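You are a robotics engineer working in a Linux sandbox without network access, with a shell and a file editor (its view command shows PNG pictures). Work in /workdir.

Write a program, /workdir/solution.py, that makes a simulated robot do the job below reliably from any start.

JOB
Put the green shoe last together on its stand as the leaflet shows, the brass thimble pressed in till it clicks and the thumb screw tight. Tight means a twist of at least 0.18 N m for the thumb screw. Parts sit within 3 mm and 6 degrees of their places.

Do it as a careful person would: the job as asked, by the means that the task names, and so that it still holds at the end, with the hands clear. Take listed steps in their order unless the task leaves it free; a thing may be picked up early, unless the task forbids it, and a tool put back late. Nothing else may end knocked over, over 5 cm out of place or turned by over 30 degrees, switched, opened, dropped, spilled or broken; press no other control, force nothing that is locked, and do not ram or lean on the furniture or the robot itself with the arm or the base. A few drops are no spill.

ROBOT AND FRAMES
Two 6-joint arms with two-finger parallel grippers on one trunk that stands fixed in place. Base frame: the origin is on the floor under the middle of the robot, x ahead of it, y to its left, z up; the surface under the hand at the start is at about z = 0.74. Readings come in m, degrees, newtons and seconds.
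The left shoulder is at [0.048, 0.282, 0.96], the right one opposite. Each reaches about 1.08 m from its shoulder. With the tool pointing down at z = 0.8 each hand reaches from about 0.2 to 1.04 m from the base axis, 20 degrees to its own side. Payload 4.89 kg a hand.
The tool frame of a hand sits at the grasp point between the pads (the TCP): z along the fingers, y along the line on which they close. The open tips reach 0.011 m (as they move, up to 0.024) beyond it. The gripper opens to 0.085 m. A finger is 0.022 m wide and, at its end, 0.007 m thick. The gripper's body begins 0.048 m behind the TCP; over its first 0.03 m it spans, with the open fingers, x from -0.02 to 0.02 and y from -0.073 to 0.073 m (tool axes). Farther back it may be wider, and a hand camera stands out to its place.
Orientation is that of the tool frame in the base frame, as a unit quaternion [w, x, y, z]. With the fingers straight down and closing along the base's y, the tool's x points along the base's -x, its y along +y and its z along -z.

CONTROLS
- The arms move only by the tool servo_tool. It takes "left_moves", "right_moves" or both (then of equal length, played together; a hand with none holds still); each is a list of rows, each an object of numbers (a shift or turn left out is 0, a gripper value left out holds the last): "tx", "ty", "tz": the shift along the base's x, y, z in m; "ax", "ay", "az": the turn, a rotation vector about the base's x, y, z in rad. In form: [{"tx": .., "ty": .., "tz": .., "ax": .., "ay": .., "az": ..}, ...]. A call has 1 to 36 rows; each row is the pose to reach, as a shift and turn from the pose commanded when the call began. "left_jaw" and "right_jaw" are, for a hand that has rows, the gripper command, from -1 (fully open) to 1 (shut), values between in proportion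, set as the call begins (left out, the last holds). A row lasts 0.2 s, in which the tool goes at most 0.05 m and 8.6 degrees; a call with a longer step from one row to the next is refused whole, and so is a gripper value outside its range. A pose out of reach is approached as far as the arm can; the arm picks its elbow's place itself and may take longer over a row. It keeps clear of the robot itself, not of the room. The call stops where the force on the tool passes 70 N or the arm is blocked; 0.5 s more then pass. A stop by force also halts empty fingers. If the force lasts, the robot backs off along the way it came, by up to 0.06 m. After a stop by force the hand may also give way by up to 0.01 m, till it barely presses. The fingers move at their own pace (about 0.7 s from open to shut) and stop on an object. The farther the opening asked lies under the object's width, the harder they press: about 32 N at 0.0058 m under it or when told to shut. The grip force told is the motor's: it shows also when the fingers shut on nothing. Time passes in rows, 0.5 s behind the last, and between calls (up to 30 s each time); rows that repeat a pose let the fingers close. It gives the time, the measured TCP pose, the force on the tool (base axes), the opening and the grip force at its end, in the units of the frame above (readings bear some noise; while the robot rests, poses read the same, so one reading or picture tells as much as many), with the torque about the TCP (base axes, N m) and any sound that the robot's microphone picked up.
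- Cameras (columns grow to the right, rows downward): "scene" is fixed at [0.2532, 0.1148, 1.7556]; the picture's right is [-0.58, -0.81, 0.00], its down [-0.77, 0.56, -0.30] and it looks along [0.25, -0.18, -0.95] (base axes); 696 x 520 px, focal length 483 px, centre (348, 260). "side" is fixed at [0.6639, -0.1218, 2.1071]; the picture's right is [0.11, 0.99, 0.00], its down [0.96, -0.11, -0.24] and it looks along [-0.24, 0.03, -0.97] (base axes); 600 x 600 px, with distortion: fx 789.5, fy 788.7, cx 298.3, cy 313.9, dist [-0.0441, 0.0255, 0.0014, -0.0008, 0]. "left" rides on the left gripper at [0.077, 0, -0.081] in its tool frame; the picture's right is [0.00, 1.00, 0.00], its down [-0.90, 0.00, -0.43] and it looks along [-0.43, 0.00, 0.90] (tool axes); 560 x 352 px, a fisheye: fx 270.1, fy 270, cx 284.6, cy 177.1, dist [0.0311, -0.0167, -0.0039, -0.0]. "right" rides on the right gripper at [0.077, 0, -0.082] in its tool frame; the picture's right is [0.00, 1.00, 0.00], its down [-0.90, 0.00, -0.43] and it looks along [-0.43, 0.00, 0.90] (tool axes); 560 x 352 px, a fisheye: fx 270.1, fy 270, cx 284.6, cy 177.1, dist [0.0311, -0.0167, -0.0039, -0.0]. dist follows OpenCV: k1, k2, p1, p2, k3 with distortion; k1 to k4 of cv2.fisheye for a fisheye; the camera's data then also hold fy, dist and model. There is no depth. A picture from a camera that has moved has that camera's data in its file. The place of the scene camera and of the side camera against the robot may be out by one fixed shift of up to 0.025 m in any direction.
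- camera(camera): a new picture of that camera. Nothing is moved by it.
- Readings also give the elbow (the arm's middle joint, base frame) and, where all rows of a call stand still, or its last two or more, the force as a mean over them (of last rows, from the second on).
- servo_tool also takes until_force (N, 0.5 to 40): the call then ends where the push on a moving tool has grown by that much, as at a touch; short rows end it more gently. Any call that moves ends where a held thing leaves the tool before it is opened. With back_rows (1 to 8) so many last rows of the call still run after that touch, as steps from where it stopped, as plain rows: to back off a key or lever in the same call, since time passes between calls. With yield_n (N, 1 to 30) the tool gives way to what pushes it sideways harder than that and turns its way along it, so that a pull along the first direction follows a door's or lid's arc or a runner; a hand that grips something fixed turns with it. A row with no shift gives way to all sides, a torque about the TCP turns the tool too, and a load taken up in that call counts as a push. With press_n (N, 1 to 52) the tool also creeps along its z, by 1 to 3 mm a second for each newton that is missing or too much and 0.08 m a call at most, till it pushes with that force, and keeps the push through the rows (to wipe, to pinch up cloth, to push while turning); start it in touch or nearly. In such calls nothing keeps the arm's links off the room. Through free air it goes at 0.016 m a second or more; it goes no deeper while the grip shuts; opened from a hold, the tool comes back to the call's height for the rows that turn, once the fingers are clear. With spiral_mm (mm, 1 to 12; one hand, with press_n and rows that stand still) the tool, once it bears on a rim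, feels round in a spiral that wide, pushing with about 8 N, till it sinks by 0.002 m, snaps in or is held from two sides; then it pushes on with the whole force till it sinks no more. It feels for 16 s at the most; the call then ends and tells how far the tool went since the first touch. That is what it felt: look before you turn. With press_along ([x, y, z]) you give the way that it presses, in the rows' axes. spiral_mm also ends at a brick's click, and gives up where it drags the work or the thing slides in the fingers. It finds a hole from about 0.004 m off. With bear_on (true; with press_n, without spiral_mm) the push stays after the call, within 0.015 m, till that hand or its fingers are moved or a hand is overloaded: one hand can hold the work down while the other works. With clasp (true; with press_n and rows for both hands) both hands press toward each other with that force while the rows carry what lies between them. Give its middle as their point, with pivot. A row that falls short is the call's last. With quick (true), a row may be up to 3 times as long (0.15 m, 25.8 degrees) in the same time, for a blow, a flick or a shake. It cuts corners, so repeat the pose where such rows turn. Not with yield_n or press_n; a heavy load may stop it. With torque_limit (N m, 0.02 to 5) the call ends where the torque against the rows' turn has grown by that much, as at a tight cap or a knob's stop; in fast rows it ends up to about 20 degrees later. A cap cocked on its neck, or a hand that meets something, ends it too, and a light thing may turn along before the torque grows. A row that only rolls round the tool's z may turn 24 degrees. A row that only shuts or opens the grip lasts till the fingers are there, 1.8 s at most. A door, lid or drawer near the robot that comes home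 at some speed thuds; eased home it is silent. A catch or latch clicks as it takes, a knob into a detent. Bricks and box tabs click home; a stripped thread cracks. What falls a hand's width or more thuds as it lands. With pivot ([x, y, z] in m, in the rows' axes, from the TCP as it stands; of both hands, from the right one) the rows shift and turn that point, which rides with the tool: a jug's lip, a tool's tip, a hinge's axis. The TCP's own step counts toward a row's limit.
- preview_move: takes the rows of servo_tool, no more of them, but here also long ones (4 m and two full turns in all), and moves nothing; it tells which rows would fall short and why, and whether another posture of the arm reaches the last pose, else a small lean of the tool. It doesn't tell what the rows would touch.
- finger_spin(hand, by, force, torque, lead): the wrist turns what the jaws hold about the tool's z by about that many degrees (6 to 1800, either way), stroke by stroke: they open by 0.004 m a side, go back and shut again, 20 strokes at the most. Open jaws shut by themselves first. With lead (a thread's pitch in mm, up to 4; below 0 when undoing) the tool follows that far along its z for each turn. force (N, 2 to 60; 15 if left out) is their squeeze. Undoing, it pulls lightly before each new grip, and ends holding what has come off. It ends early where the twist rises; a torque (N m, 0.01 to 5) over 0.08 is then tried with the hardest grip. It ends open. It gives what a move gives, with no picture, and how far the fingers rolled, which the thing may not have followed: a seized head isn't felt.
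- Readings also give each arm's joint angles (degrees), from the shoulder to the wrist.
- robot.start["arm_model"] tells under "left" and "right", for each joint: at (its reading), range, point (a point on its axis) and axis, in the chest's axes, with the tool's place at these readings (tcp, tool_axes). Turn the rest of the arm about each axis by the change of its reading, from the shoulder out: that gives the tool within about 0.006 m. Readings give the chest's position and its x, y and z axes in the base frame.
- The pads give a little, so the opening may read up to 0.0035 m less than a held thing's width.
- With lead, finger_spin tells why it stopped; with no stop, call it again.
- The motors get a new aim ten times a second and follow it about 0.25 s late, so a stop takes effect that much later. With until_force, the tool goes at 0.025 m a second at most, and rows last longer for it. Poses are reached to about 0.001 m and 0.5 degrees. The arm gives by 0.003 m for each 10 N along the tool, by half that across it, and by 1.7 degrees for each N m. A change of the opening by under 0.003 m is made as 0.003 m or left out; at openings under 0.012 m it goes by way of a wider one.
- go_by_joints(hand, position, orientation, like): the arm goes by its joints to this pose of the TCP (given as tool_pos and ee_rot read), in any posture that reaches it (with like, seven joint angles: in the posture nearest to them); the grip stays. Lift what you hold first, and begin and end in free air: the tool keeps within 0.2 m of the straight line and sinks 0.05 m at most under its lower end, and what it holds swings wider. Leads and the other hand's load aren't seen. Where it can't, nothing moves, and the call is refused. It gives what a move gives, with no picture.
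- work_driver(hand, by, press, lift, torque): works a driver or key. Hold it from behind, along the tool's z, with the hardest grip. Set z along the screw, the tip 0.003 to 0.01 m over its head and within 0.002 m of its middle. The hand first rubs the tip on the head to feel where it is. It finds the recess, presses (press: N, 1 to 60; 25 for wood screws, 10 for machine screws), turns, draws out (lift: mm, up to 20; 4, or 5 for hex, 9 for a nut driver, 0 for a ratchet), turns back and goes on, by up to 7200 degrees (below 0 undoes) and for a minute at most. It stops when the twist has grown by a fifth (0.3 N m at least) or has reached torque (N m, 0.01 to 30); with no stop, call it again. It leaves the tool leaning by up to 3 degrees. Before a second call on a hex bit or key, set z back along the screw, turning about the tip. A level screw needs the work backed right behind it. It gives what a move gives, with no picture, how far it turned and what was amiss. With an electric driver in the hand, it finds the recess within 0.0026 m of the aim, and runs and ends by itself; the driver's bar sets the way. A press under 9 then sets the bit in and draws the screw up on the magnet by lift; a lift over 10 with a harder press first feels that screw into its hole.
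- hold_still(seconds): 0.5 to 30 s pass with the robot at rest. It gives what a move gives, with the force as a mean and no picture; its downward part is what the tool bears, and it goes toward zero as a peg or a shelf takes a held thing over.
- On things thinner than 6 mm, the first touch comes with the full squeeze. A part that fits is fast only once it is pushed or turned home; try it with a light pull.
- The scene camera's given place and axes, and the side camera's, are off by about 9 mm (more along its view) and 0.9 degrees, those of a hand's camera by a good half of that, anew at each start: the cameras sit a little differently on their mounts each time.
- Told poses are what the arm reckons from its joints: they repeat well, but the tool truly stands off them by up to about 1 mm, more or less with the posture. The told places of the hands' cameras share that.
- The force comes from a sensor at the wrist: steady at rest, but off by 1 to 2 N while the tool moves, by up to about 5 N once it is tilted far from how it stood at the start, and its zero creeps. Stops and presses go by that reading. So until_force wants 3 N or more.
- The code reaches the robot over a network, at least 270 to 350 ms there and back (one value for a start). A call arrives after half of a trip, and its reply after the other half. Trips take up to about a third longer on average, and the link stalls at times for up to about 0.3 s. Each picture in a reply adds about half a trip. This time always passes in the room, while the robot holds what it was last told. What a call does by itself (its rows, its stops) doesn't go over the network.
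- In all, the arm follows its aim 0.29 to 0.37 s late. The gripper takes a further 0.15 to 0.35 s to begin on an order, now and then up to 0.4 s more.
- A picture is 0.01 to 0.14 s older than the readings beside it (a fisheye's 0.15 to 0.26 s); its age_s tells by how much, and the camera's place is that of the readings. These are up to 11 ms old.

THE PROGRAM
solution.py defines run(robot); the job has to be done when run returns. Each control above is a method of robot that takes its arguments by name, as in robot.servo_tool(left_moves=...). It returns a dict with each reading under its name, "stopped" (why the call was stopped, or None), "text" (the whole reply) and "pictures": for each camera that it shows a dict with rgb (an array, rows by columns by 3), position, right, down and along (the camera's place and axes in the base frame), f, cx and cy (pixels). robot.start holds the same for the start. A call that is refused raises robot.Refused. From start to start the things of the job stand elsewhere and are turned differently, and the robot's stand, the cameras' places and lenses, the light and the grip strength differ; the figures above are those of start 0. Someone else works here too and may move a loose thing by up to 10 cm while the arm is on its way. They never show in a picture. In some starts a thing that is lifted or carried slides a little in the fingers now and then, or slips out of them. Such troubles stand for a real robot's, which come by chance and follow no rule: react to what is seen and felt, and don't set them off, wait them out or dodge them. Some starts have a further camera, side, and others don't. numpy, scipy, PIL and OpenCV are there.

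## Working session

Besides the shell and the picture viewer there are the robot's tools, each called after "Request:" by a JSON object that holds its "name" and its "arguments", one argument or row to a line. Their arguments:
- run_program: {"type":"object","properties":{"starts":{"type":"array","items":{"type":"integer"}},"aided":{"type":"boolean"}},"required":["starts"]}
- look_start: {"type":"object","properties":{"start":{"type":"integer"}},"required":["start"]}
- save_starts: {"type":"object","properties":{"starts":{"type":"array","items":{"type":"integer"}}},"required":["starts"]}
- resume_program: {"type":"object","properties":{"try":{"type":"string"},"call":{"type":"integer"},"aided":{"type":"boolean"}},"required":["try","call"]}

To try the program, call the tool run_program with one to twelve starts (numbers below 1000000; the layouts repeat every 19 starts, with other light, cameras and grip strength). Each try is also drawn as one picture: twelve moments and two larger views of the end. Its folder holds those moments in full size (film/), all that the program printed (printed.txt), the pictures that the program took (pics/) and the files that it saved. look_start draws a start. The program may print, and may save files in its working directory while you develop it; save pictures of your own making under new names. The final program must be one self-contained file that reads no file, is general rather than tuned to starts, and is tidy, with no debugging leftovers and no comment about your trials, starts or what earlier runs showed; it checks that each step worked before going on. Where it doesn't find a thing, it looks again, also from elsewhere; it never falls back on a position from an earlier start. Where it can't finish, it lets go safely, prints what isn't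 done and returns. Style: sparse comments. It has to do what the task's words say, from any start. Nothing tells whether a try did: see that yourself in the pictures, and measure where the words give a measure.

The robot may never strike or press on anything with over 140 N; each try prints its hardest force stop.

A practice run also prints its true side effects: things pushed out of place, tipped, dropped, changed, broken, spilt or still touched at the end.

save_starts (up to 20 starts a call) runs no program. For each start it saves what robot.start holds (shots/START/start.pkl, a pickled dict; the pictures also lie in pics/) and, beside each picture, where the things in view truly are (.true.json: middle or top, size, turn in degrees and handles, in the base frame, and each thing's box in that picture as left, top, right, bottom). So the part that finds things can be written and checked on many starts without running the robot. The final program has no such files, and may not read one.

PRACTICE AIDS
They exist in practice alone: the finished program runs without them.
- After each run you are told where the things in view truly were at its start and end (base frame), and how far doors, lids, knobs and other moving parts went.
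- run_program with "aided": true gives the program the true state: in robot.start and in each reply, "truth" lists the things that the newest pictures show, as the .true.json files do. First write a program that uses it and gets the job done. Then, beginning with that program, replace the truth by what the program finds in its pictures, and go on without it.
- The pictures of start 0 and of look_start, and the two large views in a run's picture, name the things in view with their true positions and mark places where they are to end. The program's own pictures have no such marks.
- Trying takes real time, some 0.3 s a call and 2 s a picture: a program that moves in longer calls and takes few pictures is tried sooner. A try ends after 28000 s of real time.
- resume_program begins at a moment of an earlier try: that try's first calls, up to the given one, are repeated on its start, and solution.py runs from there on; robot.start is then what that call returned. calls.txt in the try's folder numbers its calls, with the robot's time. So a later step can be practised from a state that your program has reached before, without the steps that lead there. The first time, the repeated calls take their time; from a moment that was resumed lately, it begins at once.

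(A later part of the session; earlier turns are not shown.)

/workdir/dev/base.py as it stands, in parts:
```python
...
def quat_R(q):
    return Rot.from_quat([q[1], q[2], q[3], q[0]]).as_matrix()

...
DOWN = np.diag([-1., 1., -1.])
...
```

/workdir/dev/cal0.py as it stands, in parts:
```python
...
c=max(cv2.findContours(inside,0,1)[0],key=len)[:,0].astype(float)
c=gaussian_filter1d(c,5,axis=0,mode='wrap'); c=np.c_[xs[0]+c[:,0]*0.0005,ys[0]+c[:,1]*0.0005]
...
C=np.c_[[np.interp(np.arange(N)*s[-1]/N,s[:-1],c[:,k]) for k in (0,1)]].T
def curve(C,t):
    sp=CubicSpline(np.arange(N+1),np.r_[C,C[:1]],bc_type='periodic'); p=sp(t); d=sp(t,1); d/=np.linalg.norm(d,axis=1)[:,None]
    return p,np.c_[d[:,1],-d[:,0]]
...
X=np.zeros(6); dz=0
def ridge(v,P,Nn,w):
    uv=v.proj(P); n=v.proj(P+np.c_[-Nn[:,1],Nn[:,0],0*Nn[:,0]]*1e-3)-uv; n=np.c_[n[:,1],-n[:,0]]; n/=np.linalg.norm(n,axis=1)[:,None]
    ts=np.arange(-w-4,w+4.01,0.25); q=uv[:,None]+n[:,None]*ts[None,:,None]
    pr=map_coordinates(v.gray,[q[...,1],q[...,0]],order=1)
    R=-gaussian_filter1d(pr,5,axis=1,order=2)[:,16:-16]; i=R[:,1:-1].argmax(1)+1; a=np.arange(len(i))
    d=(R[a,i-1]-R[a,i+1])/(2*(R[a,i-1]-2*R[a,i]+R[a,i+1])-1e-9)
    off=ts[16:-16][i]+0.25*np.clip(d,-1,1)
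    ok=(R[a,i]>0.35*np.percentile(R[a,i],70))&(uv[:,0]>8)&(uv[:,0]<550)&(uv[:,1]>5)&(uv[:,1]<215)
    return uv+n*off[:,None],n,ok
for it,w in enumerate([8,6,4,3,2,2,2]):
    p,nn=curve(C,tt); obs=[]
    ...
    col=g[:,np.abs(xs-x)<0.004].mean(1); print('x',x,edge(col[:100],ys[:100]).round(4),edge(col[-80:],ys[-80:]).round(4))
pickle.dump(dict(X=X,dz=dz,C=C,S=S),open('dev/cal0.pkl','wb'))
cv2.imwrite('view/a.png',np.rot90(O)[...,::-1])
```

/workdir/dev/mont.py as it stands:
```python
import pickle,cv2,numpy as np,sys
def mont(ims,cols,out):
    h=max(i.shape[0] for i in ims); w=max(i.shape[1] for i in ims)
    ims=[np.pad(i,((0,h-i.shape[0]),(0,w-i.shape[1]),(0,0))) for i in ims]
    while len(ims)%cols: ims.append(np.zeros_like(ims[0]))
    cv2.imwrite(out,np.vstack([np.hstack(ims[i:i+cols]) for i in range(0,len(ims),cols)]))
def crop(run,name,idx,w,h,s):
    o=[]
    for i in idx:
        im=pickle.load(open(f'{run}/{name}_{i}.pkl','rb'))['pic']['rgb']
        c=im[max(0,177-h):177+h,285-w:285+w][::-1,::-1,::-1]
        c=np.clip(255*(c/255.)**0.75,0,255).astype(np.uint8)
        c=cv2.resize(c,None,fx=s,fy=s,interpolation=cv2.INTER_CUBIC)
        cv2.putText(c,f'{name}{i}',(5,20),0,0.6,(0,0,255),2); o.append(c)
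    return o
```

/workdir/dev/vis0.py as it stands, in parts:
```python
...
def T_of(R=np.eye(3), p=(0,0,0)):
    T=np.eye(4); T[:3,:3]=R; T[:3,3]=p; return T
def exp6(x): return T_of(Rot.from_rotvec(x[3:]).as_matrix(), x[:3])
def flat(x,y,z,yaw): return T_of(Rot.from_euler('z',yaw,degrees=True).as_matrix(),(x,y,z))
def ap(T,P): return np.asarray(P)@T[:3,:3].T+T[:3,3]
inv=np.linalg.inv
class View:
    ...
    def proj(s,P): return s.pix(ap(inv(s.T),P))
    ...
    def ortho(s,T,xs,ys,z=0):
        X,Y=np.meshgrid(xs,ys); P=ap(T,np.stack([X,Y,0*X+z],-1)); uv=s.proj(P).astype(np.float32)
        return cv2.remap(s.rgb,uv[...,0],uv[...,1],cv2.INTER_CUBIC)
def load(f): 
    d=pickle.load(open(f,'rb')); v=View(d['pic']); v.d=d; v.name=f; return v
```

Request:
{"name": "run_program", "arguments": {
  "starts": [9],
  "aided": true
}}

```text
start 9: the program ran to its end; ended at 321 s after 187 calls; force stops 0; side effects: last rack tipped; last rack on the floor; last rack was pushed out of place; last rack was dropped, not set down; picture: runs/005_start9/film.png
truly, at the start (base frame, m): last stand middle [0.566, -0.155, 0.757], turned 173.0 degrees; last forepart middle [0.442, -0.432, 0.762], turned 133.0 degrees; last heel middle [0.371, 0.068, 0.77], turned -58.0 degrees; instep block middle [0.528, 0.072, 0.753], turned -174.0 degrees; last thimble middle [0.411, -0.048, 0.749], turned -143.0 degrees; thumb screw middle [0.305, -0.026, 0.749], turned 178.0 degrees; toe cap middle [0.582, 0.23, 0.757], turned -90.0 degrees; side panel middle [0.507, 0.186, 0.757], turned -90.0 degrees; side panel middle [0.507, 0.274, 0.757], turned 90.0 degrees; overlay board middle [0.495, 0.23, 0.748], turned -90.0 degrees; parts block middle [0.38, -0.14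, 0.761], turned -90.0 degrees; eyestay middle [0.45, 0.23, 0.757], turned 0.0 degrees; leaflet middle [0.778, -0.11, 0.873], turned -88.0 degrees; eyestay middle [0.4, 0.23, 0.757], turned 0.0 degrees; leaflet middle [0.784, 0.47, 0.873], turned -90.0 degrees; stitching pallet middle [0.49, 0.47, 0.752], turned -90.0 degrees
truly, at the end (base frame, m): last stand middle [0.566, -0.155, 0.757], turned 173.0 degrees; last forepart middle [0.405, -0.356, 0.762], turned 118.0 degrees; last heel middle [0.371, 0.068, 0.77], turned -58.0 degrees; instep block middle [0.528, 0.072, 0.753], turned -174.0 degrees; last thimble middle [0.411, -0.048, 0.749], turned -143.0 degrees; thumb screw middle [0.305, -0.026, 0.749], turned 178.0 degrees; eyestay middle [0.4, 0.23, 0.757], turned 0.0 degrees; side panel middle [0.507, 0.186, 0.757], turned -90.0 degrees; eyestay middle [0.45, 0.23, 0.757], turned 0.0 degrees; overlay board middle [0.495, 0.23, 0.748], turned -90.0 degrees; stitching pallet middle [0.49, 0.47, 0.752], turned -90.0 degrees; clamp button middle [0.33, 0.41, 0.746], turned -90.0 degrees; mesh vamp middle [0.49, 0.72, 0.759], turned -90.0 degrees; side panel middle [0.507, 0.274, 0.757], turned 90.0 degrees; vamp rest middle [0.485, 0.72, 0.748], turned -90.0 degrees; toe cap middle [0.582, 0.23, 0.757], turned -90.0 degrees
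[{'name': 'last stand', 'centre': [0.566, -0.155, 0.757], 'size': [0.12, 0.26, 0.034], 'yaw': 173.0, 'tilt': 0, 'foot_top_z': [0.74, 0.774]}, {'name': 'last forepart', 'centre': [0.442, -0.432, 0.762], 'size': [0.083, 0.14, 0.043], 'yaw': 133.0, 'tilt': 0, 'foot_top_z': [0.74, 0.783]}, {'name': 'last heel', 'centre': [0.371, 0.068, 0.77], 'size': [0.058, 0.09, 0.06], 'yaw': -58.0, 'tilt': 0, 'foot_top_z': [0.74, 0.8]}, {'name': 'instep block', 'centre': [0.528, 0.072, 0.753], 'size': [0.056, 0.057, 0.027], 'yaw': -174.0, 'tilt': 0, 'foot_top_z': [0.74, 0.767]}, {'name': 'last thimble', 'centre': [0.411, -0.048, 0.749], 'size': [0.021, 0.02, 0.035], 'yaw': -143.0, 'tilt': 82, 'foot_top_z': [0.737, 0.761]}, {'name': 'thumb screw', 'centre': [0.305, -0.026, 0.749], 'size': [0.026, 0.026, 0.05], 'yaw': 178.0, 'tilt': 76, 'foot_top_z': [0.727, 0.77]}, {'name': 'stitching pallet', 'centre': [0.49, 0.47, 0.752], 'size': [0.236, 0.236, 0.024], 'yaw': -90.0, 'tilt': 0, 'foot_top_z': [0.74, 0.764]}, {'name': 'parts block', 'centre': [0.38, -0.14, 0.761], 'size': [0.11, 0.044, 0.042], 'yaw': -90.0, 'tilt': 0, 'foot_top_z': [0.74, 0.782]}, {'name': 'clamp button', 'centre': [0.33, 0.41, 0.746], 'size': [0.02, 0.02, 0.013], 'yaw': -90.0, 'tilt': 0, 'foot_top_z': [0.74, 0.753]}, {'name': 'mesh vamp', 'centre': [0.49, 0.72, 0.759], 'size': [0.196, 0.185, 0.004], 'yaw': -90.0, 'tilt': 0, 'foot_top_z': [0.757, 0.761]}, {'name': 'vamp rest', 'centre': [0.485, 0.72, 0.748], 'size': [0.14, 0.13, 0.017], 'yaw': -90.0, 'tilt': 0, 'foot_top_z': [0.74, 0.757]}, {'name': 'leaflet', 'centre': [0.778, -0.11, 0.873], 'size': [0.42, 0.193, 0.265], 'yaw': -88.0, 'tilt': 0, 'foot_top_z': [0.74, 1.005]}, {'name': 'side panel', 'centre': [0.507, 0.274, 0.757], 'size': [0.042, 0.051, 0.002], 'yaw': 90.0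, 'tilt': 0, 'foot_top_z': [0.756, 0.758]}, {'name': 'eyestay', 'centre': [0.4, 0.23, 0.757], 'size': [0.018, 0.082, 0.002], 'yaw': 0.0, 'tilt': 0, 'foot_top_z': [0.756, 0.758]}, {'name': 'eyestay', 'centre': [0.45, 0.23, 0.757], 'size': [0.018, 0.082, 0.002], 'yaw': 0.0, 'tilt': 0, 'foot_top_z': [0.756, 0.758]}, {'name': 'leaflet', 'centre': [0.784, 0.47, 0.873], 'size': [0.42, 0.193, 0.265], 'yaw': -90.0, 'tilt': 0, 'foot_top_z': [0.74, 1.005]}], 'pictures': {}}
STOP stopped in row 7 (right hand): the arm was blocked (forearm on something outside); the commanded pose is now the measured one
STOP stopped in row 2 (right hand): the arm was blocked; the commanded pose is now the measured one
```

View /workdir/runs/005_start9/film.png

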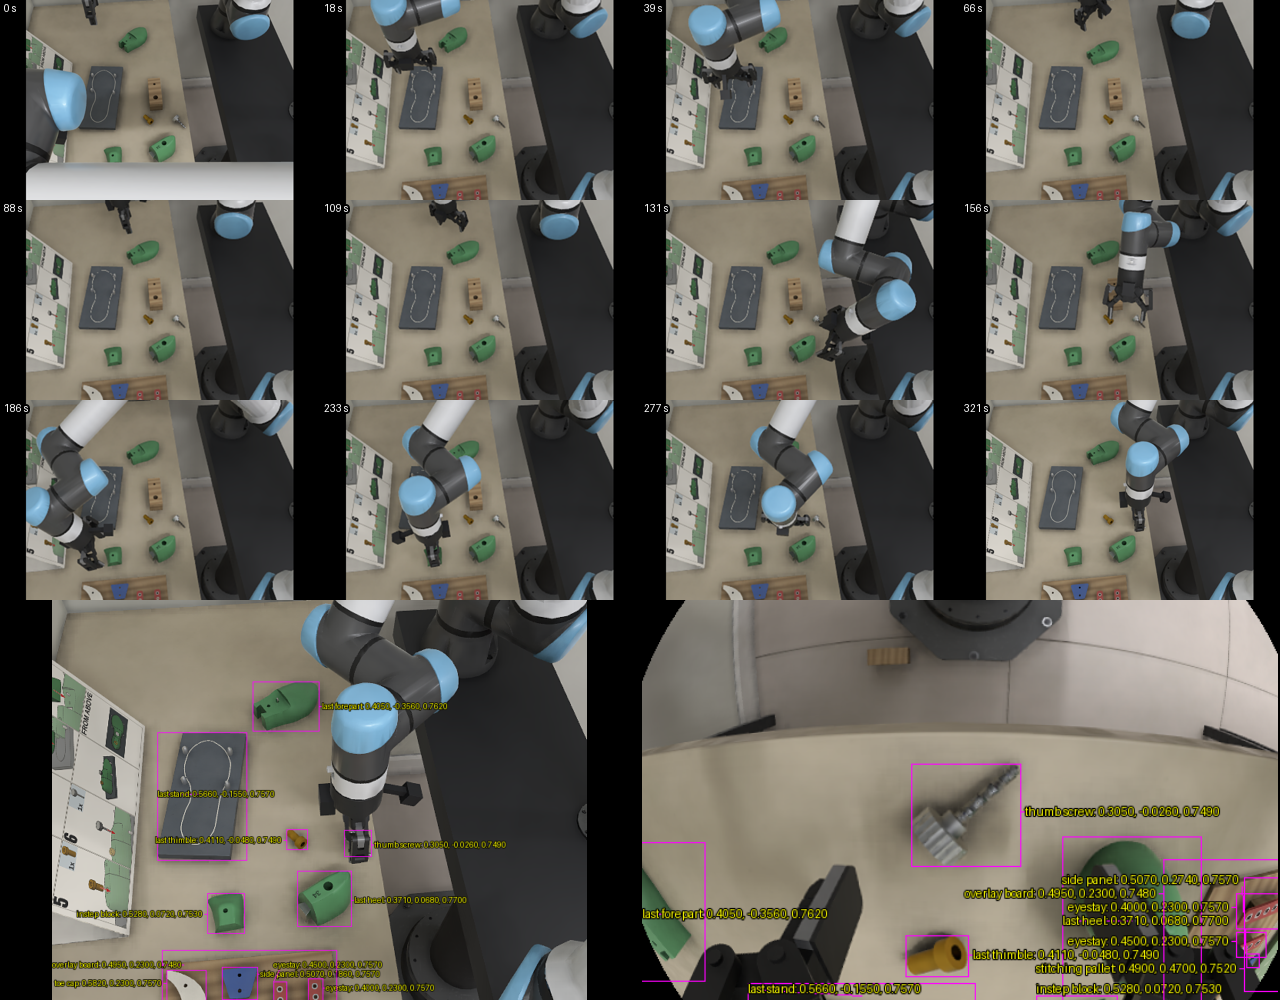

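```bash
cd /workdir; cut -c1-700 runs/005_start9/printed.txt | sed "s/'truth.*//"; python3 -c "
import sys; sys.path.insert(0,'dev')
from base import *
import glob
r='runs/005_start9'
for n,k in (('fore',19),('heel',19)):
  for i in range(k):
    d=pickle.load(open(f'{r}/{n}_{i}.pkl','rb')); l=d['last']
    R=quat_R(l['right_ee_rot']); print(n,i,l['clock'],l['right_tool_pos'],Rot.from_matrix(R@DOWN.T).as_euler('ZYX',degrees=True).round(0),np.round(l['right_joint angles']).astype(int),l['stopped'] and 'STOP', [t['centre'] for t in d['truth'] if t['name']=='last forepart'] if n=='fore' else '')
"
```

```text
{'stopped': None, 'text': "right hand would fall short: row 1 (row 1: the arm would meet the robot's body; short by 0.116 m and 15.0 degrees; no clear posture reaches the last pose from here; it does with the tool turned by [-16.0, 21.0, -14.0] degrees about the base axes)", 'right hand would fall short': "row 1 (row 1: the arm would meet the robot's body; short by 0.116 m and 15.0 degrees; no clear posture reaches the last pose from here; it does with the tool turned by [-16.0, 21.0, -14.0] degrees about the base axes)", 
{'stopped': None, 'text': 'right hand would fall short: row 3 (row 3: joint 6 at its end (1 is at the shoulder); short by 0.001 m and 32.0 degrees; another posture of the arm reaches the last pose)', 'right hand would fall short': 'row 3 (row 3: joint 6 at its end (1 is at the shoulder); short by 0.001 m and 32.0 degrees; another posture of the arm reaches the last pose)', 
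{'stopped': None, 'text': 'every row is in reach', 'every row is in reach': '', 
STOP stopped in row 7 (right hand): the arm was blocked (forearm on something outside); the commanded pose is now the measured one
STOP stopped in row 2 (right hand): the arm was blocked; the commanded pose is now the measured one
fore 0 54.5 [0.4701, -0.4318, 0.829] [ 0. 20.  0.] [-17  15   0 121 117  96 -16] None [[0.405, -0.356, 0.762]]
fore 1 57.2 [0.4463, -0.4321, 0.8352] [-0. -0. -0.] [-22   3   0 139 142  90 -22] None [[0.405, -0.356, 0.762]]
fore 2 59.6 [0.4192, -0.432, 0.842] [ -0. -15.   0.] [-29  -6   0 153 160  82 -28] None [[0.405, -0.356, 0.762]]
fore 3 63.0 [0.4121, -0.402, 0.8421] [-45. -25.  -0.] [ -9   2   0 155 177 104  33] None [[0.405, -0.356, 0.762]]
fore 4 65.8 [0.4446, -0.4348, 0.8345] [-47.  -0.  -0.] [-22   3   0 139 142  90  25] None [[0.405, -0.356, 0.762]]
fore 5 69.3 [0.4418, -0.3691, 0.8373] [-90. -35.   0.] [  8  12   0 135 142 125 100] None [[0.405, -0.356, 0.762]]
fore 6 72.6 [0.492, -0.3848, 0.8349] [-137.  -38.    0.] [  0  24   0 110 104 115 144] None [[0.405, -0.356, 0.762]]
fore 7 75.7 [0.4396, -0.4354, 0.8349] [-137.    0.    0.] [-23   2   0 140 142  90 114] None [[0.405, -0.356, 0.762]]
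fore 8 79.2 [0.504, -0.4208, 0.8372] [-170.  -35.   -0.] [-11  26   0 104  97 102 163] None [[0.405, -0.356, 0.762]]
fore 9 83.7 [0.4419, -0.4604, 0.8287] [-90.  20.   0.] [-38   5   0 136 129  74  51] None [[0.405, -0.356, 0.762]]
fore 10 88.2 [0.4581, -0.4325, 0.8324] [ 0. 10.  0.] [-19   8   0 130 129  93 -20] None [[0.405, -0.356, 0.762]]
fore 11 91.5 [0.4452, -0.4288, 0.8347] [43. -0. -0.] [-22   2   0 139 142  90 -64] None [[0.405, -0.356, 0.762]]
fore 12 94.6 [0.3959, -0.4745, 0.837] [ 43. -35.   0.] [ -61  -10    0  156  136   56 -107] None [[0.405, -0.356, 0.762]]
fore 13 97.1 [0.4265, -0.4917, 0.8358] [ 75. -37.   0.] [ -53    6    0  137  118   62 -134] STOP [[0.405, -0.356, 0.762]]
fore 14 98.8 [0.4258, -0.4899, 0.8351] [ 76. -37.   0.] [ -52    6    0  137  117   62 -135] STOP [[0.405, -0.356, 0.762]]
fore 15 102.7 [0.4397, -0.4291, 0.8343] [133.  -0.   0.] [ -22    2    0  140  141   90 -155] None [[0.405, -0.356, 0.762]]
fore 16 105.4 [0.4229, -0.411, 0.8288] [133.  20.   0.] [ -12    4    0  152  172  101 -147] None [[0.405, -0.356, 0.762]]
fore 17 109.5 [0.4496, -0.4183, 0.8325] [60. 10. -0.] [-14   6   0 135 139 100 -74] None [[0.405, -0.356, 0.762]]
fore 18 113.2 [0.4459, -0.4314, 0.8345] [-0. -0.  0.] [-22   3   0 139 142  90 -22] None [[0.405, -0.356, 0.762]]
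heel 0 121.1 [0.3992, 0.0677, 0.837] [ 0. 20.  0.] [ 37  31   0  95 110  78  35] None 
heel 1 124.2 [0.3747, 0.0699, 0.8429] [32.  0.  0.] [ 44  24   0 108 132  90  12] None 
heel 2 127.2 [0.3134, 0.0318, 0.8431] [ 32. -38.  -0.] [ 51  24   0 139 199 102  15] None 
heel 3 130.5 [0.3195, 0.0798, 0.8482] [-13. -30.  -0.] [ 61  25   0 115 149 119  72] None 
heel 4 133.2 [0.3313, 0.1162, 0.8438] [-48. -36.  -1.] [ 63  36   0  92 113 123 116] None 
heel 5 136.3 [0.373, 0.0652, 0.8426] [-58.   0.   0.] [ 44  24   0 109 133  90 102] None 
heel 6 140.0 [0.3849, 0.1287, 0.8457] [-103.  -35.   -0.] [ 52  47   0  65  80 104 159] None 
heel 7 143.1 [0.3786, 0.0793, 0.849] [-125.  -10.   -0.] [ 45  29   0  97 116  92 170] None 
heel 8 147.2 [0.3863, 0.0441, 0.8369] [-58.  20.  -0.] [ 32  22   0 116 138  70  91] None 
heel 9 151.7 [0.3949, 0.0828, 0.8362] [32. 20. -0.] [ 42  35   0  88 103  87   9] None 
heel 10 155.8 [0.3559, 0.0009, 0.8434] [ 77. -38.  -0.] [ 26  19   0 142 187  62 -44] None 
heel 11 159.1 [0.4071, 0.0098, 0.8434] [122. -38.   0.] [  21   22    0  119  132   53 -104] None 
heel 12 162.2 [0.3691, 0.0715, 0.8419] [122.  -0.  -0.] [ 44  24   0 108 132  90 -78] None 
heel 13 165.7 [0.4222, 0.0558, 0.8484] [167. -30.   0.] [  31   32    0   92  102   70 -140] None 
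heel 14 168.6 [0.412, 0.0793, 0.8502] [-165.  -25.   -0.] [  38   36    0   84   97   80 -159] None 
heel 15 171.5 [0.3677, 0.0667, 0.8422] [-165.   -0.   -0.] [  44   24    0  109  132   90 -151] None 
heel 16 175.6 [0.3557, 0.0926, 0.837] [122.  20.   0.] [ 54  31   0  98 121 108 -66] None 
heel 17 179.4 [0.3727, 0.0712, 0.8426] [60.  0.  0.] [ 44  24   0 108 132  90 -16] None 
heel 18 183.1 [0.3748, 0.0682, 0.8428] [-0. -0. -0.] [ 44  24   0 108 132  90  44] None 
```

```bash
cd /workdir; python3 -c "
import sys; sys.path.insert(0,'dev')
from base import *
from mont import mont
r='runs/005_start9'
ims=[]
for n,k in (('thimble',11),('screw',5)):
  for i in range(k):
    d=pickle.load(open(f'{r}/{n}_{i}.pkl','rb')); l=d['last']
    print(n,i,l['clock'],l['right_tool_pos'],l['right_ft_force'],[x for x in l['text'].split('\n') if 'sound' in x or 'heard' in x])
    im=cv2.resize(d['pic']['rgb'][::-1,::-1,::-1],None,fx=.6,fy=.6); cv2.putText(im,f'{n}{i}',(5,20),0,0.6,(0,0,255),2); ims.append(im)
mont(ims,4,'view/a.png')
"
```

```text
thimble 0 245.3 [0.4419, -0.0481, 0.7857] [-0.4, 0.3, 1.0] []
thimble 1 248.0 [0.4282, -0.0477, 0.7941] [-0.3, 0.7, 0.3] []
thimble 2 251.5 [0.421, -0.0619, 0.7947] [-0.7, 0.5, 0.4] []
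thimble 3 254.8 [0.4084, -0.0642, 0.7946] [-0.6, 1.0, 0.5] []
thimble 4 259.5 [0.435, -0.0481, 0.7906] [-0.7, 0.2, 0.8] []
thimble 5 262.8 [0.4139, -0.0457, 0.8029] [0.2, 1.1, 0.8] []
thimble 6 266.1 [0.414, -0.0311, 0.7942] [-0.6, 0.6, 0.1] []
thimble 7 269.4 [0.4015, -0.0348, 0.7951] [-0.2, 0.7, 0.3] []
thimble 8 272.7 [0.3939, -0.0451, 0.794] [-0.4, 0.4, 0.3] []
thimble 9 277.1 [0.416, -0.0171, 0.7861] [-2.3, -0.3, -0.6] []
thimble 10 281.4 [0.4285, -0.0482, 0.7938] [-0.6, 1.1, 0.7] []
screw 0 284.1 [0.3375, -0.0261, 0.79] [1.9, -0.7, 9.9] []
screw 1 286.8 [0.3209, -0.0254, 0.7916] [0.4, 1.0, 2.9] []
screw 2 290.3 [0.3149, -0.0401, 0.7946] [-0.8, -0.3, 3.6] []
screw 3 293.6 [0.302, -0.0427, 0.793] [-0.5, 0.4, 1.0] ['heard: thud']
screw 4 298.3 [0.3292, -0.0253, 0.7909] [-0.9, 0.3, 0.5] []
```

View /workdir/view/a.png

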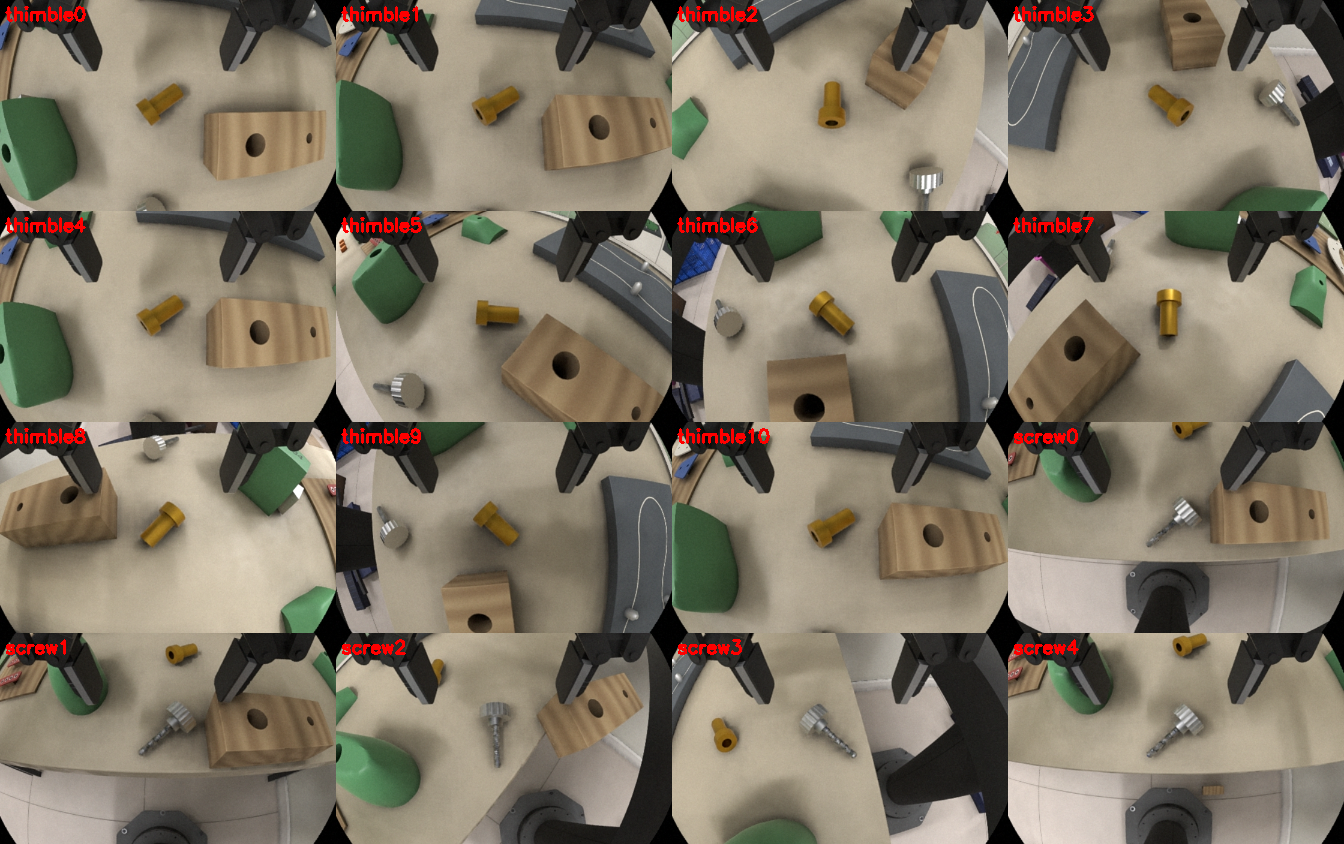

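```bash
cd /workdir; cat > dev/cal1.py <<'EOF'
import sys; sys.path.insert(0,'dev')
from vis0 import *
from scipy.interpolate import CubicSpline
from scipy.optimize import least_squares
c0=pickle.load(open('dev/cal0.pkl','rb')); C=c0['C']; N=len(C)
src=open('dev/cal0.py').read()
exec(src[src.index('def curve'):src.index('tt=np')]); exec(src[src.index('def ridge'):src.index('for it,w')])
sets=[([load(f'runs/004_start12/stand_{i}.pkl') for i in range(1,9)]+[load(f'runs/004_start12/pins_{i}.pkl') for i in range(8)],flat(0.502,-0.113,0.76,-172)),
      ([load(f'runs/005_start9/stand_{i}.pkl') for i in range(13)],flat(0.566,-0.155,0.76,173))]
tt=np.arange(0,N,0.25)
x=np.zeros(24+N)
def SS(S,y): return S@exp6(y)
for it,w in enumerate([10,6,4,3,2,2]):
    p,nn=curve(C,tt); obs=[]
    for k,(V,S) in enumerate(sets):
        Sk=SS(S,x[12*k+6:12*k+12])
        for v in V:
            v.T=v.told@exp6(x[12*k:12*k+6]); v.o=ridge(v,ap(Sk,np.c_[p,0*tt]),nn@Sk[:2,:2].T,w)
    _,N0=curve(C,np.arange(N))
    def res(x):
        p,_=curve(C+N0*x[24:,None],tt); out=[]
        for k,(V,S) in enumerate(sets):
            P=ap(SS(S,x[12*k+6:12*k+12]),np.c_[p,0*tt])
            for v in V:
                q,n,ok=v.o; v.T=v.told@exp6(x[12*k:12*k+6]); out.append(((v.proj(P)-q)*n).sum(1)[ok])
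        res.parts=out
        return np.concatenate(out+[x[24:]*(30 if it>1 else 3000)])
    f=least_squares(res,x,loss='cauchy',f_scale=0.3 if it>1 else 1.5,x_scale=1e-3,max_nfev=25)
    x=f.x.copy(); C=C+N0*x[24:,None]; x[24:]=0; res(x)
    print(it,[((x[6*k:6*k+3]*1e3).round(2).tolist(),np.degrees(x[6*k+3:6*k+6]).round(2).tolist()) for k in range(4)],np.median(np.abs(f.fun)).round(3))
print([float(np.median(np.abs(o)).round(2)) for o in res.parts])
xs=np.arange(-0.07,0.07,0.0002); ys=np.arange(-0.14,0.14,0.0002)
def edge(pr,t): 
    d=np.abs(gaussian_filter1d(pr,3,order=1)); return t[d.argmax()]
for k,(V,S) in enumerate(sets):
  Sk=SS(S,x[12*k+6:12*k+12])
  for v in V:
    g=v.ortho(Sk,xs,ys).astype(float)[...,0]; c=ap(inv(Sk),v.T[:3,3])
    o=[]
    for y in (-0.09,0.05):
        row=g[np.abs(ys-y)<0.004].mean(0); o+=[edge(row[:100],xs[:100]) if c[0]>-0.05 else np.nan,edge(row[-100:],xs[-100:]) if c[0]<0.05 else np.nan]
    col=g[:,np.abs(xs)<0.02].mean(1); o+=[edge(col[:100],ys[:100])if c[1]>-0.12 else np.nan,edge(col[-80:],ys[-80:]) if c[1]<0.12 else np.nan]
    v.e=o
  print(np.nanmedian([v.e for v in V],axis=0).round(4))
print(curve(C,tt)[0].min(0),curve(C,tt)[0].max(0))
pickle.dump(dict(x=x,C=C,S=[SS(S,x[12*k+6:12*k+12]) for k,(V,S) in enumerate(sets)]),open('dev/cal1.pkl','wb'))
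EOF
time python3 dev/cal1.py
```

```text
0 [([-0.06, 1.19, -1.28], [-0.24, -0.3, 0.7]), ([0.01, 0.03, -0.41], [0.02, 0.14, -0.0]), ([-3.24, 0.43, 10.22], [0.82, 0.33, -0.12]), ([1.38, -0.09, -0.97], [0.06, 0.0, 0.18])] 0.103
1 [([-0.02, 1.18, -1.1], [-0.24, -0.31, 0.69]), ([0.01, 0.01, -0.45], [-0.0, 0.07, 0.01]), ([-3.16, 0.69, 10.37], [0.88, 0.31, -0.11]), ([1.37, -0.08, -0.93], [0.02, -0.01, 0.19])] 0.1
2 [([-0.01, 1.22, -1.15], [-0.23, -0.31, 0.69]), ([-0.68, 0.36, -0.43], [0.01, 0.08, -0.43]), ([-3.03, 0.66, 10.3], [0.87, 0.27, -0.06]), ([0.67, 0.28, -0.9], [0.04, -0.01, -0.31])] 0.095
3 [([-0.0, 1.22, -1.15], [-0.23, -0.31, 0.69]), ([-1.18, 0.13, -0.43], [0.0, 0.08, -0.49]), ([-3.04, 0.66, 10.3], [0.87, 0.27, -0.07]), ([0.17, 0.05, -0.9], [0.04, -0.01, -0.35])] 0.094
4 [([-0.01, 1.22, -1.15], [-0.23, -0.31, 0.69]), ([-1.62, 0.18, -0.43], [0.0, 0.09, -0.55]), ([-3.03, 0.64, 10.3], [0.86, 0.27, -0.07]), ([-0.27, 0.09, -0.9], [0.04, 0.0, -0.42])] 0.092
5 [([-0.01, 1.22, -1.15], [-0.23, -0.31, 0.69]), ([-1.96, 0.16, -0.43], [0.0, 0.09, -0.51]), ([-3.02, 0.65, 10.29], [0.86, 0.27, -0.07]), ([-0.6, 0.08, -0.9], [0.04, 0.0, -0.37])] 0.092
[0.07, 0.07, 0.16, 0.05, 0.08, 0.16, 0.16, 0.06, 0.06, 0.11, 0.11, 0.07, 0.1, 0.06, 0.07, 0.12, 0.09, 0.09, 0.09, 0.06, 0.09, 0.14, 0.15, 0.07, 0.09, 0.26, 0.15, 0.07, 0.11]
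[-0.0576  0.0616 -0.0587  0.0605 -0.1288  0.1336]
[-0.0576  0.0616 -0.0586  0.0604 -0.1291  0.1311]
[-0.0427448  -0.10979585] [0.04079301 0.10987868]
real	0m9.576s
user	0m12.605s
sys	0m0.708s
```

```bash
cd /workdir; cat > dev/carve.py <<'EOF'
import sys; sys.path.insert(0,'dev')
from vis0 import *
from mont import mont
c=pickle.load(open('dev/cal1.pkl','rb')); X12=c['x'][:6]; X9=c['x'][12:18]
def views(run,name,idx,X):
    V=[load(f'{run}/{name}_{i}.pkl') for i in idx]
    for v in V:
        v.T=v.told@exp6(X); f=cv2.GaussianBlur(v.rgb.astype(np.float32),(0,0),0.7)
        v.gr=(f[...,1]-f[...,0])/(f[...,1]+f[...,0]+10)
        dark=(f.max(2)<45)
        m=(v.gr>0.09).astype(np.uint8)
        cs,_=cv2.findContours(m,0,1); m=cv2.drawContours(m*0,cs,-1,1,-1)
        m[215:]=1; m[:2]=1; m[:,:2]=1; m[:,-2:]=1
        v.m=m
    return V
def carve(V,T,xs,ys,zs):
    P=np.stack(np.meshgrid(xs,ys,zs,indexing='ij'),-1).reshape(-1,3); W=ap(T,P); miss=np.zeros(len(P),int)
    for v in V:
        uv=np.round(v.proj(W)).astype(int); miss+=1-v.m[np.clip(uv[:,1],0,351),np.clip(uv[:,0],0,559)]
    return (miss==0).reshape(len(xs),len(ys),len(zs))
if __name__=='__main__':
    xs=np.arange(-0.048,0.048,0.0005); zs=np.arange(-0.004,0.066,0.0005); out=[]
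    for V,T,ys in ((views('runs/004_start12','fore',range(15),X12),flat(0.378,-0.429,0.74,-25),[-0.065,-0.045,-0.025,-0.005,0.015,0.035,0.05,0.062]),
                   (views('runs/005_start9','heel',range(19),X9),flat(0.371,0.068,0.74,-58),[-0.042,-0.038,-0.03,-0.02,-0.01,0.005,0.02,0.032]),
                   (views('runs/005_start9','instep',range(17),X9),flat(0.528,0.072,0.74,-174),[-0.027,-0.02,-0.012,-0.004,0.004,0.012,0.02,0.027])):
        vox=carve(V,T,xs,np.array(ys),zs)
        for j,y in enumerate(ys):
            im=np.repeat((vox[:,j,::-1].T*200).astype(np.uint8)[...,None],3,2); im[11::20,:,2]=120; im[:,16::20,2]=120; out.append(im)
        ys2=np.arange(-0.075,0.075,0.0005); vox=carve(V,T,xs[::2],ys2,zs[::2])
        a=np.repeat((vox.any(0).T[::-1]*200).astype(np.uint8)[...,None],3,2).repeat(2,0); b=np.repeat((vox.any(2)*200).astype(np.uint8)[...,None],3,2).repeat(2,0)
        out.append(a); out.append(b)
    A=[np.hstack(out[10*k:10*k+8]) for k in range(3)]; B=np.hstack([np.vstack(out[10*k+8:10*k+10]) for k in range(3)])
    im=np.vstack(A+[np.pad(B,((0,0),(0,A[0].shape[1]-B.shape[1]),(0,0)))]); cv2.imwrite('view/a.png',im)
EOF
time python3 dev/carve.py
```

```text
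real	0m8.310s
user	0m13.510s
sys	0m1.366s
```

View /workdir/view/a.png

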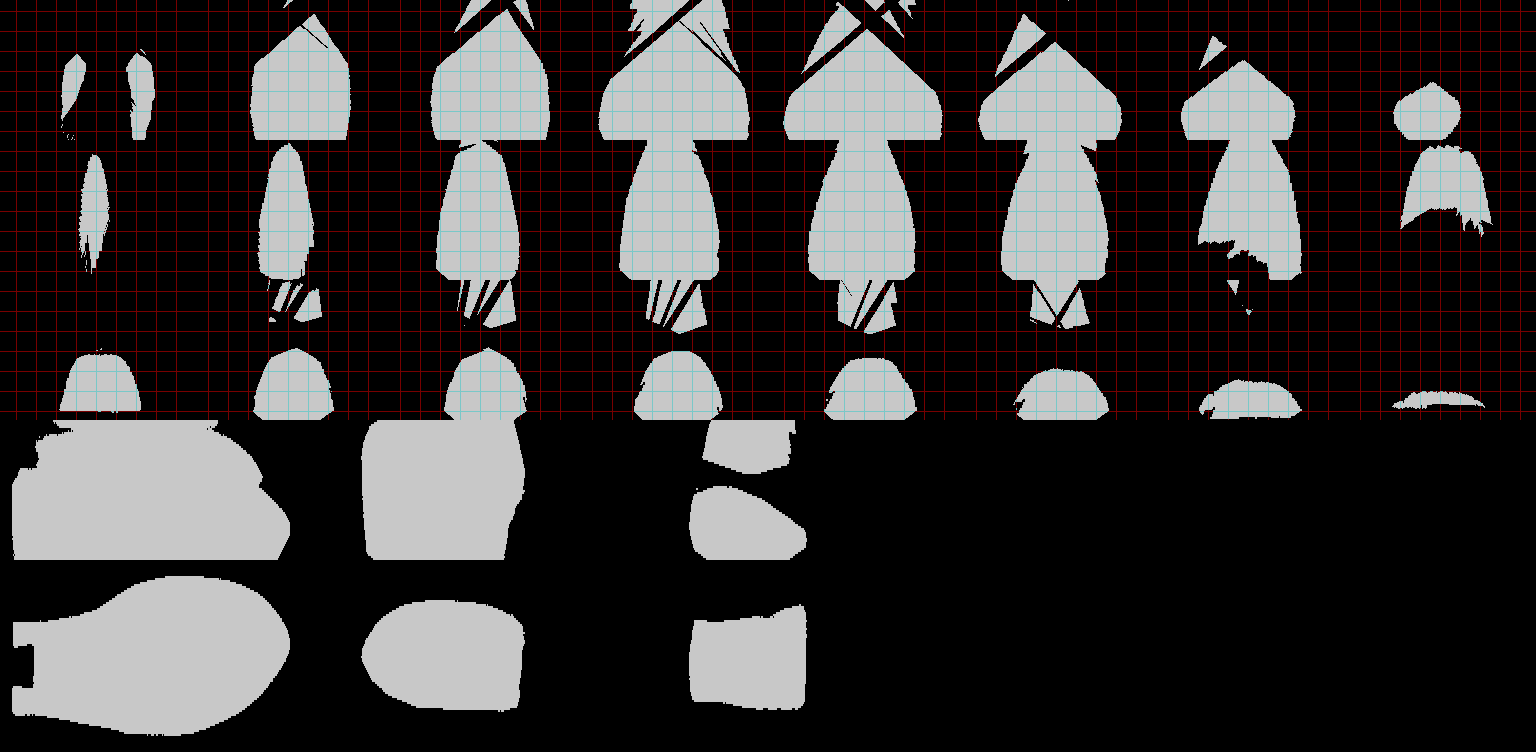

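```bash
cd /workdir; cat > dev/loft.py <<'EOF'
import sys; sys.path.insert(0,'dev')
from vis0 import *
from mont import mont
from scipy.interpolate import CubicSpline
from scipy.optimize import least_squares
c=pickle.load(open('dev/cal1.pkl','rb')); X12=c['x'][:6]; X9=c['x'][12:18]
C=c['C']; C=np.c_[C[:,0]-0.0013+0.0079*C[:,1],C[:,1]-0.0079*C[:,0]]
sp=CubicSpline(np.arange(len(C)+1),np.r_[C,C[:1]],bc_type='periodic'); O=sp(np.arange(0,len(C),0.02))
Y=np.array([-110,-109,-106.5,-102,-96,-88,-79,-68,-56,-43,-30,-21,-12,-4,4,12,20,27,36,46,56,66,76,85,93,99,104,107.5,109.3,110])*1e-3
def lr(y):
    y=np.clip(y,O[:,1].min()+1e-4,O[:,1].max()-1e-4)
    i=np.where(np.diff(np.sign(np.r_[O[:,1],O[0,1]]-y))!=0)[0]; return O[i,0].min(),O[i,0].max()
LR0=np.array([lr(y) for y in Y])
H0=np.interp(Y,[-.11,-.105,-.09,0,.027,.06,.09,.105,.11],[.05,.057,.06,.06,.043,.033,.027,.022,.018])
TL=np.array([0,.05,.14,.28,.44,.6,.75,.87,.95,1.])
YK=np.array([-.11,-.075,-.03,0,.027,.065,.11])
P0=np.array([np.interp(TL,[0,.15,.5,.8,1],[.93,1,.92,.72,.4]) for _ in YK])
nY=len(Y)
def unpack(x):
    i=0; o=[]
    for n,sh in ((2*nY,(nY,2)),(nY,(nY,)),(nY,(nY,)),(P0.size,P0.shape),(len(YK),(len(YK),)),(6,(6,))):
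        o.append(x[i:i+n].reshape(sh)); i+=n
    return o,x[i:]
def ring(m,y,lo=None,hi=None):
    LR,H,Z0,P,LEAN,cut=m
    l,r,h,z0=[np.interp(y,Y,a) for a in (LR[:,0],LR[:,1],H,Z0)]
    k=np.interp(y,YK,np.arange(len(YK))); k0=min(int(k),len(YK)-2); p=(P[k0]*(k0+1-k)+P[k0+1]*(k-k0))
    z=z0+TL*(h-z0); zz=np.clip(z,lo if lo is not None else -1,hi if hi is not None else 1); t=(zz-z0)/(h-z0)
    w=np.interp(t,TL,p)*(r-l)/2; cx=(l+r)/2+np.interp(y,YK,LEAN)*t
    return np.c_[np.r_[cx+w,(cx-w)[::-1]],np.full(2*len(z),y),np.r_[zz,zz[::-1]]]
def slabs(m,ys,lo=None,hi=None):
    R=[ring(m,y,lo,hi) for y in ys]; return [np.r_[a,b] for a,b in zip(R,R[1:])]
def solids(m,name):
    cut=m[5]; deck=cut[0]
    if name=='heel': return np.array(slabs(m,list(Y[:10])+[cut[1]]))
    if name=='instep': return np.array(slabs(m,[cut[2]]+list(Y[11:17])+[cut[3]],lo=deck))
    return np.array(slabs(m,[cut[4]]+list(Y[11:17])+[cut[5]],hi=deck)+slabs(m,[cut[5]]+list(Y[18:])))
def contour(v,T,S,gap=4):
    uv=v.proj(ap(T,S)); mask=np.zeros((352,560),np.uint8); out=[]
    for k,p in enumerate(uv):
        h=cv2.convexHull(p.astype(np.float32),returnPoints=False)[:,0]
        cv2.fillConvexPoly(mask,np.round(p[h]*16).astype(np.int32),1,shift=4)
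        for i,j in zip(h,np.roll(h,-1)):
            d=p[j]-p[i]; L=np.hypot(*d)
            if L<1.2: continue
            n=max(1,int(round(L/gap)))
            for f in (np.arange(n)+.5)/n: out.append((k,i,j,f,d[1]/L,-d[0]/L,*(p[i]+f*d)))
    o=np.array(out); n=o[:,4:6]; q=o[:,6:]
    t=np.round(q+1.8*n).astype(int); ok=(t[:,0]>6)&(t[:,0]<553)&(t[:,1]>4)&(t[:,1]<212)
    ok[ok]&=mask[t[ok,1],t[ok,0]]==0
    o=o[ok]; return o[:,:3].astype(int),o[:,3],o[:,4:6],o[:,6:]
def pts(S,idx,f): return S[idx[:,0],idx[:,1]]*(1-f[:,None])+S[idx[:,0],idx[:,2]]*f[:,None]
def step(img,q,n,w):
    ts=np.arange(-w-3,w+3.01,0.5); s=q[:,None]+n[:,None]*ts[None,:,None]; tg=np.c_[-n[:,1],n[:,0]][:,None]
    pr=sum(map_coordinates(img,[(s+a*tg)[...,1],(s+a*tg)[...,0]],order=1,mode='nearest') for a in (-1.2,0,1.2))/3
    R=-gaussian_filter1d(pr,2,axis=1,order=1)[:,5:-5]*2; i=R[:,1:-1].argmax(1)+1; a=np.arange(len(i))
    d=(R[a,i-1]-R[a,i+1])/(2*(R[a,i-1]-2*R[a,i]+R[a,i+1])-1e-9)
    off=ts[5:-5][i]+0.5*np.clip(d,-1,1)
    return q+n*off[:,None],R[a,i]*(np.abs(d)<=0.5)
def views(run,name,idx,X):
    V=[load(f'{run}/{name}_{i}.pkl') for i in idx]
    for v in V:
        v.T=v.told@exp6(X); f=v.rgb.astype(np.float32); v.g=(f[...,1]-0.7*f[...,0]-0.3*f[...,2])/(f.mean(2)+60)
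    return V
def place(cx,cy,yaw,c): return flat(cx,cy,0.7395,yaw)@T_of(p=-np.array(c))
r9='runs/005_start9'; r12='runs/004_start12'
sets=[('fore',views(r12,'fore',[0,1,2,3,4,5,6,7,9,10,11,12,13,14],X12),place(0.378,-0.429,-25,(-.002,.04,0))),
      ('fore',views(r9,'fore',[0,1,2,3,5,6,8,9,10,11,12,13,15,16,17,18],X9),place(0.405,-0.356,118,(-.002,.04,0))),
      ('heel',views(r9,'heel',range(19),X9),place(0.371,0.068,-58,(0,-.065,0))),
      ('instep',views(r9,'instep',range(17),X9),place(0.528,0.072,-174,(0,-.0015,.033)))]
def skip(name,P):
    if name=='heel': return (P[:,1]>-0.04)&(np.abs(P[:,0])<0.021)&(P[:,2]<0.045)
    if name=='fore': return (P[:,1]<-0.027)&(np.abs(P[:,0]-0.003)<0.015)
    return P[:,0]>9
if __name__=='__main__':
  x0=np.r_[LR0.ravel(),H0,np.zeros(nY),P0.ravel(),np.zeros(len(YK)),[.033,-.03,-.03,.027,-.03,.027],np.zeros(4*len(sets))]; x=x0.copy()
  def pose(T,e): return T@exp6([e[0],e[1],e[2],0,0,e[3]])
  for it,w in enumerate([9,7,5,4,3,2.5,2,2]):
    m,e=unpack(x)
    for k,(name,V,T) in enumerate(sets):
        S=solids(m,name)
        for v in V:
            idx,f,n,q=contour(v,pose(T,e[4*k:]),S); t,s=step(v.g,q,n,w); ok=(s>0.012)&~skip(name,pts(S,idx,f))
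            v.o=idx[ok],f[ok],n[ok],t[ok]
    def res(x):
        m,e=unpack(x); out=[]; SS={n:solids(m,n) for n in ('fore','heel','instep')}
        for k,(name,V,T) in enumerate(sets):
            Tk=pose(T,e[4*k:])
            for v in V:
                idx,f,n,t=v.o; v.r=((v.proj(ap(Tk,pts(SS[name],idx,f)))-t)*n).sum(1); out.append(v.r)
        LR,H,Z0,P,LEAN,cut=m; d=LR-LR0
        sl=np.diff(H)/np.diff(Y); ps=np.diff(P,axis=1)/np.diff(TL)
        reg=[d.ravel()*500,np.diff(d,axis=0).ravel()*1500,np.diff(sl)*np.interp(np.abs(Y[1:-1]),[.085,.105],[4,.4]),Z0*np.interp(Y,[-.11,-.1,.05,.07],[500,5000,5000,100]),np.diff(Z0,2)*1000,
             np.diff(ps,axis=1).ravel()*0.5,np.diff(P,axis=0).ravel()*6,(P[:,2]-1)*100,LEAN*500,(cut-x0[-4*len(sets)-6:-4*len(sets)])*1000,e[2::4]*3000]
        res.n=sum(map(len,out)); return np.concatenate(out+reg)
    for _ in range(2):
        r=res(x); J=np.array([(res(x+1e-6*b)-r)/1e-6 for b in np.eye(len(x))]).T
        W=np.ones(len(r)); W[:res.n]=1/(1+(r[:res.n]/(0.25*w))**2)
        x=x-np.linalg.solve(J.T@(J*W[:,None])+1e-3*np.eye(len(x)),J.T@(W*r))
    r=res(x); print(it,res.n,np.median(np.abs(r[:res.n])).round(3),[float(np.median(np.abs(np.concatenate([v.r for v in V]))).round(2)) for _,V,_ in sets],flush=True)
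  m,e=unpack(x); np.set_printoptions(suppress=True,linewidth=200,precision=2)
  print(np.c_[Y,LR0,m[0],m[1],m[2]]*1e3); print(m[3]); print(m[4]*1e3,m[5]*1e3); print(e.reshape(-1,4)*1e3)
  pickle.dump(dict(m=m,poses=[pose(T,e[4*k:]) for k,(_,_,T) in enumerate(sets)],O=O),open('dev/loft.pkl','wb'))
EOF
time python3 dev/loft.py
```

```text
0 7440 0.447 [0.33, 0.47, 0.53, 0.47]
1 7351 0.386 [0.31, 0.37, 0.46, 0.42]
2 7461 0.352 [0.25, 0.35, 0.47, 0.41]
3 7480 0.348 [0.25, 0.35, 0.45, 0.4]
4 7453 0.343 [0.24, 0.35, 0.44, 0.4]
5 7423 0.344 [0.24, 0.35, 0.43, 0.39]
6 7390 0.338 [0.24, 0.35, 0.43, 0.39]
7 7390 0.339 [0.24, 0.34, 0.43, 0.39]
[[-110.     -2.03    2.01   -1.3     2.26   48.26    1.14]
 [-109.     -5.84    5.62   -5.32    5.83   52.26    0.43]
 [-106.5   -11.29   10.9   -10.49   10.35   58.66    0.05]
 [-102.    -17.02   16.61  -16.59   16.98   61.56    0.01]
 [ -96.    -22.28   21.85  -21.69   21.79   63.23    0.02]
 [ -88.    -26.03   25.62  -25.61   25.9    64.71    0.06]
 [ -79.    -28.58   28.06  -28.06   28.34   64.5     0.06]
 [ -68.    -28.77   28.7   -28.66   28.8    63.05    0.1 ]
 [ -56.    -27.79   28.87  -27.76   28.84   62.92    0.1 ]
 [ -43.    -25.99   29.05  -25.99   28.95   62.11    0.07]
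 [ -30.    -22.67   29.23  -22.32   28.61   62.64    0.13]
 [ -21.    -21.65   29.52  -21.37   29.1    62.27    0.07]
 [ -12.    -22.29   30.58  -22.28   30.06   62.36    0.03]
 [  -4.    -23.59   32.08  -23.48   31.69   62.8     0.03]
 [   4.    -25.5    33.75  -25.07   33.2    59.11   -0.01]
 [  12.    -28.86   35.76  -28.51   35.38   53.1     0.01]
 [  20.    -33.89   37.99  -33.85   37.73   47.7     0.02]
 [  27.    -37.96   39.34  -37.98   39.2    43.1     0.02]
 [  36.    -40.98   39.76  -40.87   39.46   38.48    0.  ]
 [  46.    -43.03   39.74  -42.98   39.37   34.32   -0.01]
 [  56.    -43.59   39.38  -43.5    38.97   31.56    0.03]
 [  66.    -42.92   36.58  -42.79   35.89   28.96    0.45]
 [  76.    -41.61   32.    -41.54   31.44   26.31    1.12]
 [  85.    -38.92   26.95  -38.7    26.3    24.1     1.92]
 [  93.    -34.82   20.61  -34.46   19.84   22.27    3.05]
 [  99.    -29.77   13.92  -29.14   12.82   20.4     4.37]
 [ 104.    -23.75    6.93  -22.68    5.63   18.81    5.59]
 [ 107.5   -18.14    1.29  -16.47   -0.37   17.36    6.78]
 [ 109.3   -13.41   -3.56  -11.51   -5.32   14.36    8.35]
 [ 110.    -10.31   -6.54   -8.53   -8.21   12.2     9.97]]
[[0.98 1.05 1.   0.98 0.91 0.82 0.69 0.51 0.38 0.23]
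 [0.99 1.01 1.   0.97 0.9  0.79 0.66 0.56 0.44 0.3 ]
 [0.98 1.   1.   0.97 0.91 0.83 0.7  0.6  0.48 0.29]
 [0.98 1.02 1.   0.98 0.93 0.83 0.71 0.56 0.44 0.28]
 [0.99 1.   1.   0.98 0.94 0.86 0.75 0.59 0.44 0.29]
 [0.91 1.   1.   0.99 0.96 0.9  0.79 0.68 0.49 0.36]
 [0.87 0.98 1.   0.99 0.97 0.93 0.86 0.72 0.53 0.38]]
[ 0.01 -0.77  0.29  0.08 -0.29  0.44  0.32] [ 34.47 -31.55 -30.22  26.06 -30.69  26.73]
[[  0.4    1.3    0.6    7.32]
 [ -0.06   0.15   0.32   3.02]
 [  0.75  -0.23   1.06 -16.78]
 [ -1.25  -0.24   0.39 -18.66]]
real	0m18.775s
user	0m20.234s
sys	0m0.324s
```

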